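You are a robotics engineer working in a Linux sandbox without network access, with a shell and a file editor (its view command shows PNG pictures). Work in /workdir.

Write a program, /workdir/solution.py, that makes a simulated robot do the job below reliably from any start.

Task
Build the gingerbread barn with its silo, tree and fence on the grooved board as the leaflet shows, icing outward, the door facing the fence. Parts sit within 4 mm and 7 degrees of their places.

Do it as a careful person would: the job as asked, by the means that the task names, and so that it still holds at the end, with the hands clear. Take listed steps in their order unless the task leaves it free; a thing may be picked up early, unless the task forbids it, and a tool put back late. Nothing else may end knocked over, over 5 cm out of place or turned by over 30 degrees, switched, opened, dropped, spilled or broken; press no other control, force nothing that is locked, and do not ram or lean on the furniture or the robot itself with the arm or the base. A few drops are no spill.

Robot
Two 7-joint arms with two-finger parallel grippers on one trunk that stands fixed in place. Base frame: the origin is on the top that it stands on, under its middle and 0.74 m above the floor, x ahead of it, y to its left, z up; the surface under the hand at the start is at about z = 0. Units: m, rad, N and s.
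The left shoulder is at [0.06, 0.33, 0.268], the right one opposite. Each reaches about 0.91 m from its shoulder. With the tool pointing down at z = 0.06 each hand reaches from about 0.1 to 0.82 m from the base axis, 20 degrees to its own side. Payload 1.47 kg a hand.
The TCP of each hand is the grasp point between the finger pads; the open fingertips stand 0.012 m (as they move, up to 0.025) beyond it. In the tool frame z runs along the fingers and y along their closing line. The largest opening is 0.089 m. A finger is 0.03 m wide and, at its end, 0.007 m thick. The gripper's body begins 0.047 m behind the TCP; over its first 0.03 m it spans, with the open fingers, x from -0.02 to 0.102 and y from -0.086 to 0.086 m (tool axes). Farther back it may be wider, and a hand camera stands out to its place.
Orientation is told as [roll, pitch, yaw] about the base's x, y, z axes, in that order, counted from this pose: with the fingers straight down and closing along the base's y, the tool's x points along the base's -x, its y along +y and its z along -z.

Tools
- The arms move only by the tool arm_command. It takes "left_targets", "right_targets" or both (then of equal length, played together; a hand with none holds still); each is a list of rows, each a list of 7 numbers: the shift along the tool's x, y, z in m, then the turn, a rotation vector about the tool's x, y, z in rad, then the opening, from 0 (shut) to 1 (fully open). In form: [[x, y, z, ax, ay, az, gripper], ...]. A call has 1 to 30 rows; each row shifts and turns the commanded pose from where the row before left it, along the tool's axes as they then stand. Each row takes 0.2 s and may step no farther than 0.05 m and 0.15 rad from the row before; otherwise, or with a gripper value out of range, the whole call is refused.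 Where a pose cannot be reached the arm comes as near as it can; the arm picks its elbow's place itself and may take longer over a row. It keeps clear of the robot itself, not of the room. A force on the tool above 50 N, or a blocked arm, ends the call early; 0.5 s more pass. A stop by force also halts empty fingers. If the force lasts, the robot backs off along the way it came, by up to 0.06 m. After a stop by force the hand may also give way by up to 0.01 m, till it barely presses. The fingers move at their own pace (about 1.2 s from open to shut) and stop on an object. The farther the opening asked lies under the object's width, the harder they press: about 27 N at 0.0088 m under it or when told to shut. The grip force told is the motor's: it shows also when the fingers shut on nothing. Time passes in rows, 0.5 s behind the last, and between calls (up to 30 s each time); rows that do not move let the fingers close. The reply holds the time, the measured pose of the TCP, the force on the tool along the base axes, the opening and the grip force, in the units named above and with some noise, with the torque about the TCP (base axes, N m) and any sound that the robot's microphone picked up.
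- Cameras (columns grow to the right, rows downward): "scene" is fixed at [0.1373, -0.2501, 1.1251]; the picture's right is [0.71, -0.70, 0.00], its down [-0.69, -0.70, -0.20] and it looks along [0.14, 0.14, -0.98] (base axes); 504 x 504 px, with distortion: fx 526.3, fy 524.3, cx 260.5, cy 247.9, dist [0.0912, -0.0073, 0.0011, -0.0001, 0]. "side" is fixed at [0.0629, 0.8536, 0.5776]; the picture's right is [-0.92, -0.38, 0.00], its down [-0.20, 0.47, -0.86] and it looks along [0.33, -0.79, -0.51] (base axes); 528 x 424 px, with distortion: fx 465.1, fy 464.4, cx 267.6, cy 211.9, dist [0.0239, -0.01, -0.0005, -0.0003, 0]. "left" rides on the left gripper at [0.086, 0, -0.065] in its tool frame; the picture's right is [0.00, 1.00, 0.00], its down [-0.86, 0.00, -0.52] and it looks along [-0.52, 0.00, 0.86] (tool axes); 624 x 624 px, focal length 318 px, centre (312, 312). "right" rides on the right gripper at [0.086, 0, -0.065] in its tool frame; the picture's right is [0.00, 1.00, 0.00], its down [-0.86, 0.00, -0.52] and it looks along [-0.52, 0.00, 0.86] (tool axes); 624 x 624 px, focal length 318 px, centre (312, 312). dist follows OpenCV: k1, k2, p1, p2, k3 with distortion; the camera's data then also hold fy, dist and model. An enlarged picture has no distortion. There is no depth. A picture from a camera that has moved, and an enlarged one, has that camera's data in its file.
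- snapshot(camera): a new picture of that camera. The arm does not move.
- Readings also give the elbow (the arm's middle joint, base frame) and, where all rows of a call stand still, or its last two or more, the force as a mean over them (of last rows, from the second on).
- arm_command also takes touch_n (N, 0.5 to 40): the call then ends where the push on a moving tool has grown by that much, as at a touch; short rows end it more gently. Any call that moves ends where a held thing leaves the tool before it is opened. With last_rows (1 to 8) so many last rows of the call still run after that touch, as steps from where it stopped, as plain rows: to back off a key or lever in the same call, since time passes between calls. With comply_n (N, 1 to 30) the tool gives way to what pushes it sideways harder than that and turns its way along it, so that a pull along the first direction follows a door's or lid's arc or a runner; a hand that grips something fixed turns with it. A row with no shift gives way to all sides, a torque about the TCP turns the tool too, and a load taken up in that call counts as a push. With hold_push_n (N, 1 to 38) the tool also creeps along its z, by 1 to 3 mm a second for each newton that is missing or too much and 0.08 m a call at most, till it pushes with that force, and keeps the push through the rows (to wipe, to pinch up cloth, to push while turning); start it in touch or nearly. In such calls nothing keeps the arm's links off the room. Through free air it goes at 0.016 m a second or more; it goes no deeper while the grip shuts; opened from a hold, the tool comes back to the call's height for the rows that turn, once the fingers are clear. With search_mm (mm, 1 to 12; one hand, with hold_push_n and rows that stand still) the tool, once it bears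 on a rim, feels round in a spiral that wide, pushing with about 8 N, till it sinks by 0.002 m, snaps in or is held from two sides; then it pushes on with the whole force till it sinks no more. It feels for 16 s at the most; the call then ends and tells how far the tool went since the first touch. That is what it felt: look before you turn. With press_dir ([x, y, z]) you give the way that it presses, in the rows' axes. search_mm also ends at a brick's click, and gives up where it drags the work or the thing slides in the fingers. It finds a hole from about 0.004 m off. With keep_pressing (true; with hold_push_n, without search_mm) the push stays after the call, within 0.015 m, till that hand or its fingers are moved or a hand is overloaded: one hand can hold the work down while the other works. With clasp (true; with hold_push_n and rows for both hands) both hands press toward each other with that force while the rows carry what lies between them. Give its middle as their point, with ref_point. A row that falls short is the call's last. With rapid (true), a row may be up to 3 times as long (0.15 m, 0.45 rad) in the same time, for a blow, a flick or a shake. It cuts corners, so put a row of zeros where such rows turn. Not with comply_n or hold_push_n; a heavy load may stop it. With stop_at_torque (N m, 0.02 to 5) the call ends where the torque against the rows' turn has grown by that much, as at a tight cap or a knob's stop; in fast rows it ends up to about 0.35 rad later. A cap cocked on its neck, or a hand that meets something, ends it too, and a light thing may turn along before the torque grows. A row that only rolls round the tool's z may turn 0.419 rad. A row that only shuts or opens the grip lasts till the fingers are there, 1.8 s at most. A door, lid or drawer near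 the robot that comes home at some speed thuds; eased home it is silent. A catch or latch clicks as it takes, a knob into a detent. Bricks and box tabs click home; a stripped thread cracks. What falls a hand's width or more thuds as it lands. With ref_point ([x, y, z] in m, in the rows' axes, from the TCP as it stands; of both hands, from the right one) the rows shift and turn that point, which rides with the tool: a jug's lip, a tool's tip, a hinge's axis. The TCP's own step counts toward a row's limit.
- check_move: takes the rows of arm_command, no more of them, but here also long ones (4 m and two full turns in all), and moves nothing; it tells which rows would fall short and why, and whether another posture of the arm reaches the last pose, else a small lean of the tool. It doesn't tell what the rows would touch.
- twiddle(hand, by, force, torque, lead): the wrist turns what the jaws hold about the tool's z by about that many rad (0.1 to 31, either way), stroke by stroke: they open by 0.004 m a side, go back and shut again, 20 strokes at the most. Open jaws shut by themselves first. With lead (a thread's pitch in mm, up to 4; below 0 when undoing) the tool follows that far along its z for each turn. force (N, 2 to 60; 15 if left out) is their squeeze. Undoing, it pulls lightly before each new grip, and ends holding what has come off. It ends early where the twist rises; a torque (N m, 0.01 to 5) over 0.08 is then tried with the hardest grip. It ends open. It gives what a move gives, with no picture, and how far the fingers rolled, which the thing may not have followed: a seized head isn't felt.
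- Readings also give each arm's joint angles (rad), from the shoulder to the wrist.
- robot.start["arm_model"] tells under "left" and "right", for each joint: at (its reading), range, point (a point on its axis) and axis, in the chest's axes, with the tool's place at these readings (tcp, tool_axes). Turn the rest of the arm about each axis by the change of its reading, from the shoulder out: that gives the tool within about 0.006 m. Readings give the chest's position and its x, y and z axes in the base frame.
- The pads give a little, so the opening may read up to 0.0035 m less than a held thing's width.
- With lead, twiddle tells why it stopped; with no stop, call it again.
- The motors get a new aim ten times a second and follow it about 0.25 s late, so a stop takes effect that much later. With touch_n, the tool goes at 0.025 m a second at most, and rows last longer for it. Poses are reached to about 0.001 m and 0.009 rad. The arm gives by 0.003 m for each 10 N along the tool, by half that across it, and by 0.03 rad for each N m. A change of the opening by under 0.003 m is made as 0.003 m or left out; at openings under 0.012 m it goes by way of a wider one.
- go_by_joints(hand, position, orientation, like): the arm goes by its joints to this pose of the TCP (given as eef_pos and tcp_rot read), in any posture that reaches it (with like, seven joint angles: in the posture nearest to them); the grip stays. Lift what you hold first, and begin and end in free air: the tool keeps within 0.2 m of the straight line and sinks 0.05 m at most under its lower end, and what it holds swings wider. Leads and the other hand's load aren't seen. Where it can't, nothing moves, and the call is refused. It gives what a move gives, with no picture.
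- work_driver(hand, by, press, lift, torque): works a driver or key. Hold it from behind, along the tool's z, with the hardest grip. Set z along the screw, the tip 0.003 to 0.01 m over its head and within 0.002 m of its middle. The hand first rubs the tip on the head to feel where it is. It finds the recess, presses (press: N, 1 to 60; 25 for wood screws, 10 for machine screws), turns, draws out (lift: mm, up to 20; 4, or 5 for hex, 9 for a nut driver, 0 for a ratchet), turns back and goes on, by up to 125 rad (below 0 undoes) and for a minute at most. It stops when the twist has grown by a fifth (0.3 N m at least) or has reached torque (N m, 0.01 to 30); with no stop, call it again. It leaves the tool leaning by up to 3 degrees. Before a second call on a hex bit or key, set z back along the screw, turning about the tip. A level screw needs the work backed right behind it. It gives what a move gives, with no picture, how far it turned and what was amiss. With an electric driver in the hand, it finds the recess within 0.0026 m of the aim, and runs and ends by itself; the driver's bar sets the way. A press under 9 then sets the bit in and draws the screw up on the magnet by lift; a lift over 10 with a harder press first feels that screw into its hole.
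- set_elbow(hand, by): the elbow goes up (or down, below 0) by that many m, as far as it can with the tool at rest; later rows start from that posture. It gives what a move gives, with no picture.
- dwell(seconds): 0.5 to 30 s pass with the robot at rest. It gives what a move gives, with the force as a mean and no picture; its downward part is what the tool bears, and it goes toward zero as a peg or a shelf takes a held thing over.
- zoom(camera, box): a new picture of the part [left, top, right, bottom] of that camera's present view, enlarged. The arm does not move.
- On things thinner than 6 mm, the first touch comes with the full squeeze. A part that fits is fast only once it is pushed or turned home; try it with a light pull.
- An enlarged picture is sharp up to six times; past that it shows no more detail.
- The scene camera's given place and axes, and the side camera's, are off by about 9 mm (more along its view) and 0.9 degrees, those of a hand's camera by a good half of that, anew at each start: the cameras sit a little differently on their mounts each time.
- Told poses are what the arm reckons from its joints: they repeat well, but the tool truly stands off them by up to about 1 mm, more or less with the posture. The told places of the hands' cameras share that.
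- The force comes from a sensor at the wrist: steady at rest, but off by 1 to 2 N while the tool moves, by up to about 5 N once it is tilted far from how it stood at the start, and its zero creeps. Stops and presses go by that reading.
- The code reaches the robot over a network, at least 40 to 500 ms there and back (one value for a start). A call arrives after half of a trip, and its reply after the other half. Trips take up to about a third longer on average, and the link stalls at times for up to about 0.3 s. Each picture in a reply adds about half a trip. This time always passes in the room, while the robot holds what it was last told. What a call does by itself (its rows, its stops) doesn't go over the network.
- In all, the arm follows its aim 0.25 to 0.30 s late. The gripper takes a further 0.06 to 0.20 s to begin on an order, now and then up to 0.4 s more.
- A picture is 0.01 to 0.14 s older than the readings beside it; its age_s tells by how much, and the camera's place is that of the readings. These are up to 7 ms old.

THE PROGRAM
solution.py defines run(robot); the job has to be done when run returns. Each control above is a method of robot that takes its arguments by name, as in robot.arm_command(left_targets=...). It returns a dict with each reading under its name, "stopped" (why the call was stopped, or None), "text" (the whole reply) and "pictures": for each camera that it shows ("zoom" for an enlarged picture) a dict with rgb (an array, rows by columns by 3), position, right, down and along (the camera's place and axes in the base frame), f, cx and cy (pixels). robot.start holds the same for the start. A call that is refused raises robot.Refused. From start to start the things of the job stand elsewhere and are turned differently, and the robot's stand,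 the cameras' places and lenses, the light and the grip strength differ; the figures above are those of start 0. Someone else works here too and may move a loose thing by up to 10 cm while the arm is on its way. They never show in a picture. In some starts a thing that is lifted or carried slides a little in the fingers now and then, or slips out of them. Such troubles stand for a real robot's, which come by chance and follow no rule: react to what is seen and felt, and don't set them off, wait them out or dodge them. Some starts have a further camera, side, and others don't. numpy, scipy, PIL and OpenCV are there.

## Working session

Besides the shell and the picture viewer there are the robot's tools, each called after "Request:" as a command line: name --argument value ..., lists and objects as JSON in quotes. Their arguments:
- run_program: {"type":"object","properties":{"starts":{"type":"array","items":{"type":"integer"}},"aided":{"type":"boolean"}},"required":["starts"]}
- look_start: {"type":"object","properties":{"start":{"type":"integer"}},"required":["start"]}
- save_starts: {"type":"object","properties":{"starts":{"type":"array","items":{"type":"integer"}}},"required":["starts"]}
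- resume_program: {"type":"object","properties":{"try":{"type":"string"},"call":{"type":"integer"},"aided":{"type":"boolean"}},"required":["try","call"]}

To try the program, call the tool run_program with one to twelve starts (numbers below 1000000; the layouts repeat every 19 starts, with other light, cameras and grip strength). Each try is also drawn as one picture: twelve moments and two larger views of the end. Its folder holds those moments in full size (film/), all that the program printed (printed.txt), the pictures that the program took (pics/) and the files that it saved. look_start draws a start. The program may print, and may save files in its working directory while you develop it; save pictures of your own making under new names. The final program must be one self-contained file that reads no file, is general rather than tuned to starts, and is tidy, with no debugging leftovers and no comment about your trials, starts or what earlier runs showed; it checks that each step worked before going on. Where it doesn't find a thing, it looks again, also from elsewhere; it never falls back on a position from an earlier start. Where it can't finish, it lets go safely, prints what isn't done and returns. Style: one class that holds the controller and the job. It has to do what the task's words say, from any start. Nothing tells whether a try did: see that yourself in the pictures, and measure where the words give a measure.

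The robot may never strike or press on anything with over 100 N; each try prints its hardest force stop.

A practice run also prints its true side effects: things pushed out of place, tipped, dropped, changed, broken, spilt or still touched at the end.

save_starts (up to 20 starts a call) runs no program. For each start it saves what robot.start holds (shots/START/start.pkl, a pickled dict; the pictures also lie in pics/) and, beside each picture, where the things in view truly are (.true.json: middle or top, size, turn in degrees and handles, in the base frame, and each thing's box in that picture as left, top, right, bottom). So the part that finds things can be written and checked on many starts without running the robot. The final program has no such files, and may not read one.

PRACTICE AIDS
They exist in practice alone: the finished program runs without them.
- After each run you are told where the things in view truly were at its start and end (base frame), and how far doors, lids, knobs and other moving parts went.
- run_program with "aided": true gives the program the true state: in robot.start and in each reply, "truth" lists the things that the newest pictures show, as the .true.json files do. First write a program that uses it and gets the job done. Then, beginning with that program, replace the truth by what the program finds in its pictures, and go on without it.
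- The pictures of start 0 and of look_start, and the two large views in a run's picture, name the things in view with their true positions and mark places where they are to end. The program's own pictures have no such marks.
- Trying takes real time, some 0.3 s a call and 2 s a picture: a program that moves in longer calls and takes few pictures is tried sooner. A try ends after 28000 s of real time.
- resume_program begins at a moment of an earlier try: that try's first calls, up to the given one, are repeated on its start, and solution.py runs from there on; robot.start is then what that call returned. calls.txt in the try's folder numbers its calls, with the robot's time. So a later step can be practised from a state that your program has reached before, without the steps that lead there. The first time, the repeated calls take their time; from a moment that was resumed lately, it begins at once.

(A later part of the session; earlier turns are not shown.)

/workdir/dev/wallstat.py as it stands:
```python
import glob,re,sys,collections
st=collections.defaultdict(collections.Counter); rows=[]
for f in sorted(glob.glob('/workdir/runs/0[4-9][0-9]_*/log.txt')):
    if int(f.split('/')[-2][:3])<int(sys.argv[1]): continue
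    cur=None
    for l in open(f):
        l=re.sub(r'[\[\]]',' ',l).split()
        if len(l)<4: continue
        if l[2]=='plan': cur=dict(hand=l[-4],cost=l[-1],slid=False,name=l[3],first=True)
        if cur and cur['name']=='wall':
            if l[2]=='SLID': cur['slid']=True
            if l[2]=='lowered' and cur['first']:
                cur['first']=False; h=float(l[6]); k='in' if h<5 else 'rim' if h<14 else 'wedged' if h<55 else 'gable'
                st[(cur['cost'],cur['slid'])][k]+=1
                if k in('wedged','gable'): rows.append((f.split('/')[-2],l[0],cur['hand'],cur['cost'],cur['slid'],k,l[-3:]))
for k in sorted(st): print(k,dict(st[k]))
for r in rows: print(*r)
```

```bash
cd /workdir && python3 dev/wallstat.py 56; for r in runs/056*; do echo == $r; sed 's/  */ /g' $r/log.txt | grep -A2 " spread" | cut -c1-110 | grep -v "^--"; done
```

```text
('0', False) {'in': 1, 'rim': 1}
('20', False) {'wedged': 1, 'in': 3, 'gable': 1, 'rim': 1}
('20', True) {'in': 1}
('40', False) {'rim': 1, 'in': 4, 'wedged': 1}
('55', False) {'in': 1}
056_start116 730 right 20 False wedged ['0.03', '0.3', '14.61']
056_start77 241 right 20 False gable ['-0.34', '0.12', '64.41']
056_start77 339 left 40 False wedged ['0.01', '0.31', '22.36']
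== runs/056_start116
[605 t=1040.0] spread [0.6, 0.1, -0.5]
[609 t=1044.4] near seat 0.7344 [0.16 0.67 0. ] [0.75 0.91 0. ]
[609 t=1044.4] inspect window gable 0.949 [-0.27 0.33 -0.18] [10.24 -0.17 2.27]
[655 t=1124.3] spread [-1.0, 0.0, -0.5]
[659 t=1128.3] near seat 0.9089 [-0.21 -0.15 0. ] [-0.12 0.62 0. ]
[659 t=1128.3] inspect door gable 0.994 [0.53 0.38 0.02] [-4.14 0.42 -0.88]
[816 t=1394.9] spread [0.6, 0.6, -0.4]
[820 t=1399.0] near seat 0.4156 [-0.35 0.47 -0. ] [-0.35 0.47 -0. ]
[820 t=1399.0] inspect window gable 0.8817 [-0.11 0.41 -0.1 ] [3.27 0.65 3.96]
[852 t=1448.5] spread [-1.4, 0.6, -0.4]
[856 t=1452.6] near seat 0.7084 [ 0. -0.65 -0. ] [-0.34 -0.29 -0. ]
[856 t=1452.6] inspect door gable 0.9036 [ 0.4 -0.04 -0.04] [1.69 0.49 0.14]
== runs/056_start46
[156 t=296.9] spread [0.0, -0.4, -0.5]
[160 t=300.9] near seat 0.8818 [ 0.18 0.1 -0. ] [ 0.45 0.34 -0.01]
[160 t=300.9] inspect window gable 0.9728 [ 0.22 0.15 -0.1 ] [ 3.67 -0.55 0.12]
[188 t=346.2] spread [0.2, 0.6, -0.5]
[192 t=350.1] near seat 0.7954 [-0.11 -0.1 -0. ] [ 0.61 0.22 -0.01]
[192 t=350.1] inspect door gable 0.9889 [-0.04 -0.25 -0.03] [ 1.43 0.36 -2.49]
== runs/056_start49
[153 t=287.7] spread [-2.0, 0.9, -0.7]
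[157 t=292.0] near seat 0.8101 [-0.19 0.61 -0. ] [ 0.15 -0.38 -0.01]
[157 t=292.0] inspect window gable 0.9676 [-0.61 0.22 -0.1 ] [ 6.76 -0.4 -0.41]
[185 t=335.4] spread [1.3, -0.3, -0.3]
[189 t=339.5] near seat 0.785 [ 0.18 -0.01 -0. ] [ 0.22 -0.57 -0.01]
[189 t=339.5] inspect door gable 0.9302 [ 0.22 0.41 -0.12] [ 1.73 1.3 -0.72]
== runs/056_start68
[150 t=316.1] spread [-1.6, -0.1, -0.6]
[154 t=320.9] near seat 0.7703 [ 0.26 0.03 -0. ] [ 0.48 -0.5 -0.01]
[154 t=320.9] inspect window gable 0.9503 [0.28 0.02 0.09] [-4.73 1.74 0.98]
[182 t=371.0] spread [-0.1, 0.5, -0.4]
[186 t=375.6] near seat 0.803 [0.24 0.34 0. ] [ 0.47 -0.45 -0. ]
[186 t=375.6] inspect door gable 0.9835 [ 0.41 -0.47 0.1 ] [-0.46 -0.02 -2.11]
== runs/056_start70
[156 t=294.5] spread [0.6, 1.1, -0.9]
[160 t=298.9] near seat 0.8547 [-0.2 0.12 0. ] [ 0.11 -0.66 -0. ]
[160 t=298.9] inspect window gable 0.9053 [-0.36 0.06 0.1 ] [-0.6 0.33 1.8 ]
[184 t=338.6] spread [0.1, -0.7, -0.5]
[188 t=342.8] near seat 0.7692 [0.34 0.11 0. ] [ 0.2 -0.58 -0. ]
[188 t=342.8] inspect door gable 0.9832 [ 0.02 -0.19 0.06] [ 1.73 -0.69 -0.32]
== runs/056_start77
[151 t=271.9] spread [1.6, -0.1, -0.5]
[155 t=276.4] near seat 0.8372 [ 0.11 -0.04 0. ] [ 0.23 -0.21 0.01]
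[155 t=276.4] inspect window gable 0.9833 [-0.82 0.17 -0.25] [ 6.73 -1.43 -0.34]
[201 t=351.0] spread [-0.2, 0.4, 0.0]
[205 t=355.2] near seat 0.6151 [ 0.19 -0.68 0. ] [ 1.03 -0.18 -0.01]
[205 t=355.2] inspect door gable 0.8895 [ 0.94 0.53 -0.05] [-1.38 3.15 -2.44]
```

```bash
cd /workdir; wc -l dev/main.py; cat dev/mk.sh; cat dev/clean.py
```

```text
1626 dev/main.py
#!/bin/bash
# mk.sh MODE [extra file]
cd /workdir; cat dev/main.py dev/debug.py $2 > solution.py; echo "MODE = $1" >> solution.py; python3 -m py_compile solution.py
"""Writes solution.py from dev/main.py without the notes."""
import ast,re
src=open('/workdir/dev/main.py').read(); lines=src.split('\n'); drop=set()
for node in ast.walk(ast.parse(src)):
    if isinstance(node,ast.Expr) and isinstance(node.value,ast.Call) and ast.unparse(node.value.func)=='self.note': drop|=set(range(node.lineno,node.end_lineno+1))
    if isinstance(node,ast.FunctionDef) and node.name=='note': drop|=set(range(node.lineno,node.end_lineno+2))
out='\n'.join(l for i,l in enumerate(lines,1) if i not in drop)
compile(out,'solution.py','exec'); assert 'note' not in out
open('/workdir/solution.py','w').write(out)
print(out.count('\n'),'lines;',sum(len(l)>120 for l in out.split('\n')),'over 120')
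```

```bash
cd /workdir; sed -n 1,420p dev/main.py
```

```text
"""Builds the gingerbread barn with its silo, tree and fence on the grooved board."""
from collections import Counter
from itertools import product
from types import SimpleNamespace

import cv2
import numpy as np
from numpy.linalg import inv, norm
from scipy.ndimage import binary_dilation, binary_opening, grey_closing, maximum_filter1d, uniform_filter
from scipy.spatial.transform import Rotation

MM = 0.001
DEG = np.pi / 180
UP = np.array([0.0, 0.0, 1.0])
HANDS = ("left", "right")
TOOL_DOWN = np.diag([-1.0, 1.0, -1.0, 1.0])
FULL_OPENING = 0.0889
CLEAR_HEIGHT, FLYING_HEIGHT = 0.145, 0.43
SIDES = {"left": 1, "right": -1}
MAP_ORIGIN, MAP_SIZE, MAP_CELL = np.array([-0.2, -0.9]), (100, 180), 0.01
CELLS = np.moveaxis(np.indices(MAP_SIZE), 0, 2) * MAP_CELL + MAP_ORIGIN
LOOKOUTS = ((-55, 0.30, 55), (-68, 0.36, 325), (-45, 0.44, 215), (-10, 0.42, 180), (25, 0.40, 215), (30, 0.28, 325),
            (84, 0.36, 180))
MAST, MAST_BEARING = np.array([-0.08, 0]), 113 * DEG
WOOD = np.array([0.175, 0.32])

# The kit, in mm. Places are in the board's frame: x to the right, y to the back.
FLOOR = 8
BARN = (-38, 24)
GABLE_OFFSET, WALL_OFFSET = 47.25, 41.75
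SILO_PLACE, TREE_PLACE, FENCE_PLACE = (74.1, 46), (76.3, -40.2), (-38, -72.3)
PEAK, PITCH = 98, 40 * DEG
RACK_FLOOR, RACK_SLOTS = 6, (-52, 0, 52)
SETBACKS = 10
EASY = 14
ORDER = ("gable", "window gable", "door gable", "wall", "roof", "stick", "silo", "dome", "fence", "tree")
PLATES = ("gable", "wall", "tree")
HOLDERS = {"gable": "rack", "wall": "rack", "tree": "rack", "fence": "rack", "stick": "rest"}
COVERS = {"gable": "roof", "wall": "roof", "roof": "stick", "silo": "dome"}
EDGE_GRIPS = {"wall": ((0, 33, 0), (0, 23, 0), (5, 28, 90)), "fence": ((0, 29, 0), (0, 9, 0), (5, 19, 90)),
              "tree": ((0, 32, 0),), "gable": ((29, 71.2, 133),)}
ICING = {"door gable": ("icing", (-25, -5, 14), (25, 0, 56)), "window gable": ("green", (-18, -5, 34), (18, 0, 70)),
         "wall": ("icing", (-33, -5, 23), (33, 0, 50)), "fence": ("icing", (-33, -5, 12), (33, 5, 38)),
         "roof": ("icing", (-35, -60, 6), (35, 60, 8)), "silo": ("icing", (-20, -20, 15), (20, 20, 82))}
KIT = ("board", "rack", "rack", "rest", "stick", "gable", "gable", "wall", "wall", "tree", "fence", "dome",
       "roof", "roof", "silo")


def unit(vectors):
    return vectors / np.maximum(norm(vectors, axis=-1, keepdims=True), 1e-12)


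def ramp(value, zero, one):
    return np.clip((value - zero) / (one - zero), 0, 1)


def wrap(angle):
    return (angle + np.pi) % (2 * np.pi) - np.pi


def frame(place=(0, 0, 0), turn=(0, 0, 0)):
    """A 4 x 4 pose from a place and a rotation vector."""
    pose = np.eye(4)
    pose[:3, :3] = cv2.Rodrigues(np.array(turn, float))[0]
    pose[:3, 3] = place
    return pose


def spot(x=0, y=0, z=0, yaw=0, pitch=0):
    """A pose from a place in mm, a turn about z and then one about the new y."""
    return frame(np.array([x, y, z]) * MM, yaw * UP) @ frame(turn=(0, pitch, 0))


def turn_of(pose):
    return Rotation.from_matrix(pose[:3, :3]).as_rotvec()


def apply(pose, points):
    return np.asarray(points) @ pose[:3, :3].T + pose[:3, 3]


def heading(pose):
    return np.arctan2(-pose[0, 1], pose[1, 1])


def cells(points):
    """Indices into a map of the table for the points."""
    return tuple(np.clip(np.round((points[..., :2] - MAP_ORIGIN) / MAP_CELL), 0, np.array(MAP_SIZE) - 1).astype(int).T)


def circle(radius, z, middle=(0, 0), corners=24):
    angles = np.arange(corners) * 2 * np.pi / corners
    return np.c_[middle[0] + radius * np.cos(angles), middle[1] + radius * np.sin(angles), np.full(corners, z)]


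def block(x0, x1, y0, y1, z0, z1):
    return [[(x0, y0, z), (x1, y0, z), (x1, y1, z), (x0, y1, z)] for z in (z0, z1)]


def biscuit(outline):
    return [[(x, y, z) for x, z in outline] for y in (-3.5, 3.5)]


def turned(profile):
    return [(circle(*low), circle(*high)) for low, high in zip(profile, profile[1:])]


def kerb(middle, inner, outer):
    (x, y), (a, b), (c, d) = middle, inner, outer
    return [block(x + x0, x + x1, y + y0, y + y1, FLOOR, 20)
            for x0, x1, y0, y1 in ((-c, c, b, d), (-c, c, -d, -b), (-c, -a, -b, b), (a, c, -b, b))]


def make_shape(solids, paints, bevel=0.0, spacing=2.0):
    """A union of convex solids, each given by its two end faces in mm, with points along its edges."""
    paints = [paints] * len(solids) if isinstance(paints, str) else paints
    planes, samples, corners, facets = [], [], [], []
    for ends, paint in zip(solids, paints):
        low, high = np.array(ends, float) * MM
        count = len(low)
        cap = np.cross(low[1] - low[0], low[2] - low[1])
        normals = unit(np.vstack([np.cross(np.roll(low, -1, 0) - low, high - low), cap, cap]))
        anchors = np.vstack([low, low[0], high[0]])
        normals *= np.sign(((anchors - (low + high).mean(0) / 2) * normals).sum(1))[:, None]
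        planes.append(np.c_[normals, -(normals * anchors).sum(1)])
        corners += [low, high]
        for i in range(count):
            j = (i + 1) % count
            facets += [((low[i], low[j], high[j]), normals[i]), ((low[i], high[j], high[i]), normals[i]),
                       ((low[0], low[i], low[j]), normals[count]), ((high[0], high[i], high[j]), normals[count + 1])]
            for a, b, face, side in ((low[i], low[j], count, i), (high[i], high[j], count + 1, i),
                                     (low[j], high[j], i, j)):
                steps = max(1, int(norm(b - a) / (spacing * MM)))
                samples += [(a + (k + 0.5) / steps * (b - a), unit(b - a), normals[face], normals[side], paint)
                            for k in range(steps)]
    shape = SimpleNamespace(planes=np.vstack(planes), starts=np.cumsum([0] + [len(p) for p in planes[:-1]]),
                            corners=np.vstack(corners), bevel=bevel * MM, paint=paints[0])
    points, along, first, second, paint = (np.array(column) for column in zip(*samples))
    exposed = np.minimum(gap(shape, points + 5e-4 * first - 2e-4 * second),
                         gap(shape, points + 5e-4 * second - 2e-4 * first)) > -1e-5
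    keep = exposed | ((first * second).sum(1) > 0.7) | ((paint == "red") & (gap(shape, points + 5e-4 * second) > 1e-4))
    shape.points, shape.along, shape.paints = points[keep], along[keep], paint[keep]
    shape.first, shape.second = first[keep], second[keep]
    shape.skin = np.vstack([shape.points, shape.corners])
    shape.middle = (shape.corners.min(0) + shape.corners.max(0)) / 2
    shape.radius = norm(shape.corners - shape.middle, axis=1).max()
    shape.solids = [np.vstack(ends) * MM for ends in solids]
    patches, normals = scatter(*map(np.array, zip(*facets)), 400)
    bare = gap(shape, patches + 0.001 * normals) > 0
    shape.patches, shape.normals = patches[bare], normals[bare]
    dots, normals = scatter(*map(np.array, zip(*facets)), 4000)
    inland = (gap(shape, dots + 0.001 * normals) > 0) & (gap(shape, dots - 0.003 * normals) < -0.0025)
    shape.dots, shape.dot_normals = dots[inland], normals[inland]
    return shape


def scatter(triangles, normals, count):
    """Points spread evenly over triangles, with their normals."""
    areas = np.cumsum(norm(np.cross(*np.diff(triangles, axis=1).transpose(1, 0, 2)), axis=1))
    index = np.arange(count) + 0.5
    chosen = np.searchsorted(areas, index / count * areas[-1])
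    a, b = np.sqrt(index * 0.7548777 % 1), index * 0.5698403 % 1
    return np.einsum("ij,ijk->ik", np.c_[1 - a, a * (1 - b), a * b], triangles[chosen]), normals[chosen]


def resting(shape, attitude):
    """The pose in which a shape, turned like this, lies on z = 0 with its middle over the origin."""
    middle = apply(attitude, shape.middle)
    return frame((-middle[0], -middle[1], -apply(attitude, shape.corners)[:, 2].min())) @ attitude


def gap(shape, points):
    """How far each point lies outside the shape; below zero inside."""
    depths = points @ shape.planes[:, :3].T + shape.planes[:, 3]
    return np.maximum.reduceat(depths, shape.starts, axis=1).min(1)


def blocked(shape, points, eye, slack=3e-4):
    """Whether the shape cuts the line from each point to the eye."""
    near = points @ shape.planes[:, :3].T + shape.planes[:, 3] + slack
    fall = near - (shape.planes[:, :3] @ eye + shape.planes[:, 3] + slack)
    fall[np.abs(fall) < 1e-12] = 1e-12
    cut = near / fall
    enter = np.maximum.reduceat(np.where(fall > 0, cut, 0), shape.starts, axis=1)
    leave = np.minimum.reduceat(np.where(fall < 0, cut, 1), shape.starts, axis=1)
    return (np.maximum(enter, 0) < np.minimum(leave, 1)).any(1)


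def fingertip(opening):
    """How far the fingertips stand beyond the TCP at an opening, both in mm."""
    return 24.7 - (opening / 2 - 9) ** 2 / 99


def hand_shape(opening):
    """The gripper with its camera and wrist in the tool frame, at an opening in mm."""
    half, tip = opening / 2, fingertip(opening)
    knuckle = [(half, tip - 39), (half + 13, tip - 39), (54 + 0.38 * opening, -38 - 0.35 * opening), (40, -95)]
    solids = [[block(-23, 23, -51, 51, -47, 0)[0], block(-38, 38, -51, 51, -160, 0)[0]],
              block(-57, -30, -15, 15, -125, -80), [circle(55, z, corners=8) for z in (-160, -280)]]
    for s in (-1, 1):
        solids += [block(-15.5, 15.5, s * half, s * (half + 7), tip - 40, tip),
                   block(-9, 9, s * (half + 7), s * (half + 13), tip - 40, tip - 8),
                   [[(x, s * y, z) for y, z in knuckle] for x in (-14, 14)]]
    return solids


def kit_shapes():
    """Every kind of thing in the kit. Plates stand on z = 0 with their iced face toward -y."""
    down, out = np.array([np.cos(PITCH), -np.sin(PITCH)]), np.array([np.sin(PITCH), np.cos(PITCH)])
    eave, shoulder = np.array([0, PEAK]) + 71 * down, (45, PEAK - 45 * np.tan(PITCH))
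    gable = [biscuit([(-45, 0), (45, 0), shoulder, (0, PEAK), (-45, shoulder[1])])]
    for piece in ([(45, 38.3), (56.2, 42.3), eave, shoulder],
                  [(56.2, 42.3), eave + 7 * out + 5.5 * down, eave + 7 * out, eave]):
        gable += [biscuit([(s * x, z) for x, z in piece]) for s in (-1, 1)]
    tree = [block(-10, 10, -3.5, 3.5, 0, 17.5), biscuit([(-14.2, 55.6), (14.2, 55.6), (0, 77.6)])]
    tree += [biscuit([(-a, low), (a, low), (b, high), (-b, high)])
             for a, low, b, high in ((27.4, 17.5, 11.5, 37.5), (21.4, 37.5, 6.8, 55.6))]
    board = [block(-115, 115, -92, 92, 0, FLOOR - 0.6),
             block(BARN[0] - 37.5, BARN[0] + 37.5, BARN[1] - 43, BARN[1] + 43, FLOOR, 20)]
    board += kerb(BARN, (46, 51.5), (49.4, 55)) + kerb(TREE_PLACE, (10.75, 4.25), (14.3, 7.7))
    board += kerb(FENCE_PLACE, (35, 4.25), (38.3, 7.7))
    rims = [(circle(19.5, z, SILO_PLACE), circle(24.3, z, SILO_PLACE)) for z in (FLOOR, 20)]
    board += [[(inner[i - 1], outer[i - 1], outer[i], inner[i]) for inner, outer in rims] for i in range(24)]
    rack = [block(-49.7, 49.7, -68, 68, 0, RACK_FLOOR)]
    rack += [block(-50, 50, y + s * 4.5, y + s * 10.8, RACK_FLOOR, 18) for y in RACK_SLOTS for s in (-1, 1)]
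    rest = [block(-18, 18, -40, 40, 0, 5)]
    rest += [block(s * 6.2, s * 18, t * 30, t * 40, 5, 19.2) for s in (-1, 1) for t in (-1, 1)]
    dome = turned([(19.8, 6.8), (20.1, 14), (18.6, 20), (15.5, 25), (10.8, 28.5), (3, 30.2)])
    rings = [turned([(20.3, z - 0.6), (20.3, z + 0.6)])[0] for z in range(20, 81, 12)]
    return {
        "board": make_shape(board, "white"),
        "rack": make_shape(rack, "blue", 0.8),
        "rest": make_shape(rest, "blue", 0.8),
        "gable": make_shape(gable, "biscuit", 0.8),
        "wall": make_shape([block(-42.75, 42.75, -3.5, 3.5, 0, 56.1)], "biscuit", 0.8),
        "fence": make_shape([block(-34, 34, -3.5, 3.5, 0, 38.1)], "biscuit", 0.8),
        "tree": make_shape(tree, "biscuit", 0.8),
        "roof": make_shape([block(-34.6, 34.6, -59.1, 59.1, 0, 6.7)] + turned([(10, 6.7), (9.6, 19), (6.8, 23.5)]),
                           ["biscuit", "red", "red"], 0.5),
        "stick": make_shape([[circle(6.05, y)[:, [0, 2, 1]] for y in (-55.4, 55.4)]], "white"),
        "silo": make_shape(turned([(19.1, 0), (19.1, 86.3)]) + rings, ["biscuit"] + ["icing"] * len(rings)),
        "dome": make_shape(dome + turned([(9, 0), (9, 6.8)]), "red"),
    }


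class BarnBuilder:
    """Drives both arms, keeps a model of the kit up to date from the cameras, and does the job."""

    def __init__(self, robot):
        self.robot = robot
        self.readings = dict(robot.start)
        chest = np.array(robot.start["chest position"])
        self.shoulder = {h: (chest + robot.start["arm_model"][h]["point"][0])[:2] for h in HANDS}
        self.grip = {h: 1.0 for h in HANDS}
        self.load = {h: None for h in HANDS}
        self.nominal_mount = frame((0.086, 0, -0.065), (0, -31.15 * DEG, 0)) @ frame(turn=90 * DEG * UP)
        self.mount = {h: self.nominal_mount for h in HANDS}
        self.calibrated = set()
        self.cast = {camera: self.colour_cast(picture) for camera, picture in robot.start["pictures"].items()}
        self.shapes = kit_shapes()
        self.hand_shapes = {}
        self.things = [SimpleNamespace(name=kind, kind=kind, shape=self.shapes[kind], pose=None, base=None, seat=None,
                                       lost=False, read=False, held=None, taken=None, down=None, slide=0, grasp=None,
                                       refusals=0, tried=[], anchor=None, last=np.array([0.3, 0]))
                       for kind in KIT]
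        self.board = self.things[0]
        self.heights, self.fixtures = np.zeros(MAP_SIZE), norm(CELLS - MAST, axis=2) < 0.13

    # ------------------------------------------------------------------ motion

    def tool(self, hand):
        pose = frame(self.readings[hand + "_eef_pos"])
        pose[:3, :3] = Rotation.from_euler("xyz", self.readings[hand + "_tcp_rot"]).as_matrix()
        return pose @ TOOL_DOWN

    def opening(self, hand):
        return self.readings[hand + "_opening"] / MM

    def hand_model(self, opening):
        """The hand's shape for sight lines, and points on it and on its camera for clearances."""
        key = int(round(opening))
        if key not in self.hand_shapes:
            shape = make_shape(hand_shape(key), "black", spacing=6)
            camera = make_shape([block(75, 108, -14, 14, -102, -66)], "black", spacing=6)
            shape.skin = np.vstack([shape.skin, camera.skin])
            self.hand_shapes[key] = shape
        return self.hand_shapes[key]

    def rows(self, hand, poses, step=0.04, swing=0.14, start=None):
        """Rows that take the tool from where it stands through the poses."""
        rows, last = [], self.tool(hand) if start is None else start
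        for pose in poses:
            shift, turn = pose[:3, 3] - last[:3, 3], turn_of(inv(last) @ pose)
            count = max(1, int(np.ceil(max(norm(shift) / step, norm(turn) / swing))))
            for k in range(count):
                axes = (last @ frame(turn=turn * k / count))[:3, :3]
                rows.append([*map(float, axes.T @ shift / count), *map(float, turn / count), self.grip[hand]])
            last = pose
        return rows

    def send(self, hand, rows, **options):
        """Plays rows; tells why they were stopped, or None."""
        for first in range(0, len(rows), 30):
            reply = self.robot.arm_command(**{hand + "_targets": rows[first:first + 30]}, **options)
            self.readings.update(reply)
            if reply["stopped"]:
                return reply["stopped"]
        return None

    def still(self, hand, count):
        return [[0.0] * 6 + [self.grip[hand]]] * count

    def move(self, hand, poses, step=0.04, **options):
        """Moves through the poses and comes to rest; raises an error unless the last one is reached."""
        for way in (poses, poses[-1:]):
            stopped = self.send(hand, self.rows(hand, way, step) + self.still(hand, 2), **options)
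            miss = inv(poses[-1]) @ self.tool(hand)
            if not stopped and norm(miss[:3, 3]) < 0.003 and norm(turn_of(miss)) < 0.03:
                return
            if stopped or norm(miss[:3, 3]) > 0.03:
                break
        raise RuntimeError(f"the {hand} hand did not arrive ({stopped or 'out of reach'})")

    def set_opening(self, hand, opening):
        self.grip[hand] = float(np.clip(opening * MM / FULL_OPENING, 0, 1))
        self.send(hand, self.still(hand, 1))
        self.send(hand, self.still(hand, 2))

    def azimuth(self, hand, pose):
        x, y = pose[:2, 3] - self.shoulder[hand]
        return np.arctan2(y, x)

    def wrist(self, hand):
        """The tool's heading against the arm's, counted from the wrist's one end stop to the other."""
        rough = np.pi + self.readings[hand + "_joint angles"][6] * SIDES[hand]
        tool = self.tool(hand)
        return rough + wrap(heading(tool) - self.azimuth(hand, tool) - rough)

    def post(self, hand, azimuth, radius, height, wrist):
        """A pose with the fingers down, by the arm's azimuth and reach and the wrist's angle."""
        return frame((*self.shoulder[hand], height), azimuth * UP) @ frame((radius, 0, 0), wrist * UP) @ TOOL_DOWN

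    def post_over(self, hand, pose):
        """Azimuth, radius, height and wrist angle of the high post from which a pose is best come to."""
        wrist_pose = pose @ spot(z=-247)
        azimuth = self.azimuth(hand, wrist_pose)
        radius = np.clip(norm(wrist_pose[:2, 3] - self.shoulder[hand]), 0.3, 0.45)
        return azimuth, radius, FLYING_HEIGHT, np.clip((heading(pose) - azimuth) % (2 * np.pi), 0.2, 2 * np.pi - 0.2)

    def headroom(self, points):
        """How far the lowest of the points stays above whatever stands about besides the kit."""
        heights = self.heights[cells(points)]
        return np.where(heights > 0, points[:, 2] - heights, 1).min()

    def raised(self, pose, skin):
        """The pose lifted clear of the kit: upward, or back along the tool where it leans away from a near base."""
        rise = max(0, CLEAR_HEIGHT - apply(pose, skin)[:, 2].min())
        outward = min((pose[:2, 3] - base for base in self.shoulder.values()), key=norm)
        leans_away = norm(outward) < 0.24 and pose[:2, 2] @ unit(outward) < -0.15
        return frame(rise * (pose[:3, 2] / pose[2, 2] if leans_away else UP)) @ pose

    def route(self, hand, start, goal, wrist, cargo=None):
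        """Poses up, across and down, round the arm's own base and the way that the wrist can turn."""
        skin = self.hand_model(40).skin if cargo is None else np.vstack([self.hand_model(40).skin, cargo])
        ends = [self.raised(pose, skin) for pose in (start, goal)]
        wanted = (heading(goal) - self.azimuth(hand, ends[1])) % (2 * np.pi)
        choices = [w for w in wanted + 2 * np.pi * np.array([-1, 0, 1]) if -0.2 < w < 2 * np.pi + 0.2]
        final = min(choices, key=lambda w: abs(w - wrist))
        first = wrist + wrap(self.azimuth(hand, start) - self.azimuth(hand, ends[0]))
        yaws = (first + self.azimuth(hand, ends[0]), final + self.azimuth(hand, ends[1]))
        tilts = [frame(turn=-yaw * UP) @ frame(turn=turn_of(pose)) for yaw, pose in zip(yaws, ends)]
        radii = [norm(pose[:2, 3] - self.shoulder[hand]) for pose in ends]
        heights = [pose[2, 3] for pose in ends]
        poses = [ends[0]]
        for t in np.linspace(0, 1, 9)[1:]:
            outward = (1 - t) * ends[0][:2, 3] + t * ends[1][:2, 3] - self.shoulder[hand]
            least = min(0.28, radii[0] + 0.8 * t, radii[1] + 0.8 * (1 - t))
            climb = min(1, 2 * t) if heights[1] > heights[0] else max(0, 2 * t - 1)
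            place = np.append(self.shoulder[hand] + unit(outward) * max(norm(outward), least),
                              (1 - climb) * heights[0] + climb * heights[1])
            share = np.clip(t * 1.6 - 0.3, 0, 1) if min(radii) < 0.25 else t
            lean = tilts[0] @ frame(turn=share * turn_of(inv(tilts[0]) @ tilts[1]))
            poses.append(frame(place, (yaws[0] + share * (yaws[1] - yaws[0])) * UP) @ lean)
        rises = np.array([max(0, 0.025 - self.headroom(apply(pose, skin))) for pose in poses])
        rises = maximum_filter1d(rises, 3)
        return [frame(rise * UP) @ pose for rise, pose in zip(rises, poses)] + [goal], final

    def can_reach(self, hand, poses):
        try:
            reply = self.robot.check_move(**{hand + "_targets": self.rows(hand, poses, 4, 4)})
        except self.robot.Refused:
            return False
        return "fall short" not in reply["text"]

    def cargo(self, hand):
        load = self.load[hand]
        return None if load is None else apply(load.held, load.shape.corners)

    def climb(self, hand):
        """Takes the hand up to where nothing stands in its way."""
        tool = self.tool(hand)
        if tool[2, 3] > FLYING_HEIGHT - 0.02:
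            return
        wrist = np.clip(self.wrist(hand), 0.2, 2 * np.pi - 0.2)
        goal = self.post(hand, *self.post_over(hand, tool)[:3], wrist)
        way = self.route(hand, tool, goal, self.wrist(hand), self.cargo(hand))[0]
        if self.can_reach(hand, way):
            return self.move(hand, way)
        self.send(hand, self.rows(hand, [way[0], way[0] @ spot(z=-60)]) + self.still(hand, 2))
        if self.tool(hand)[2, 3] < way[0][2, 3] - 0.02:
            raise RuntimeError(f"the {hand} hand cannot rise")

    def past_mast(self, hand, azimuth):
        """How far an arm at this azimuth has swung inward beyond the mast."""
        return -SIDES[hand] * azimuth - MAST_BEARING

    def fly(self, hand, azimuth, radius, height, wrist):
        """Goes by the joints to a high post, tucked in where it passes the mast; tells whether it could."""
        self.climb(hand)
        start = self.azimuth(hand, self.tool(hand))
```

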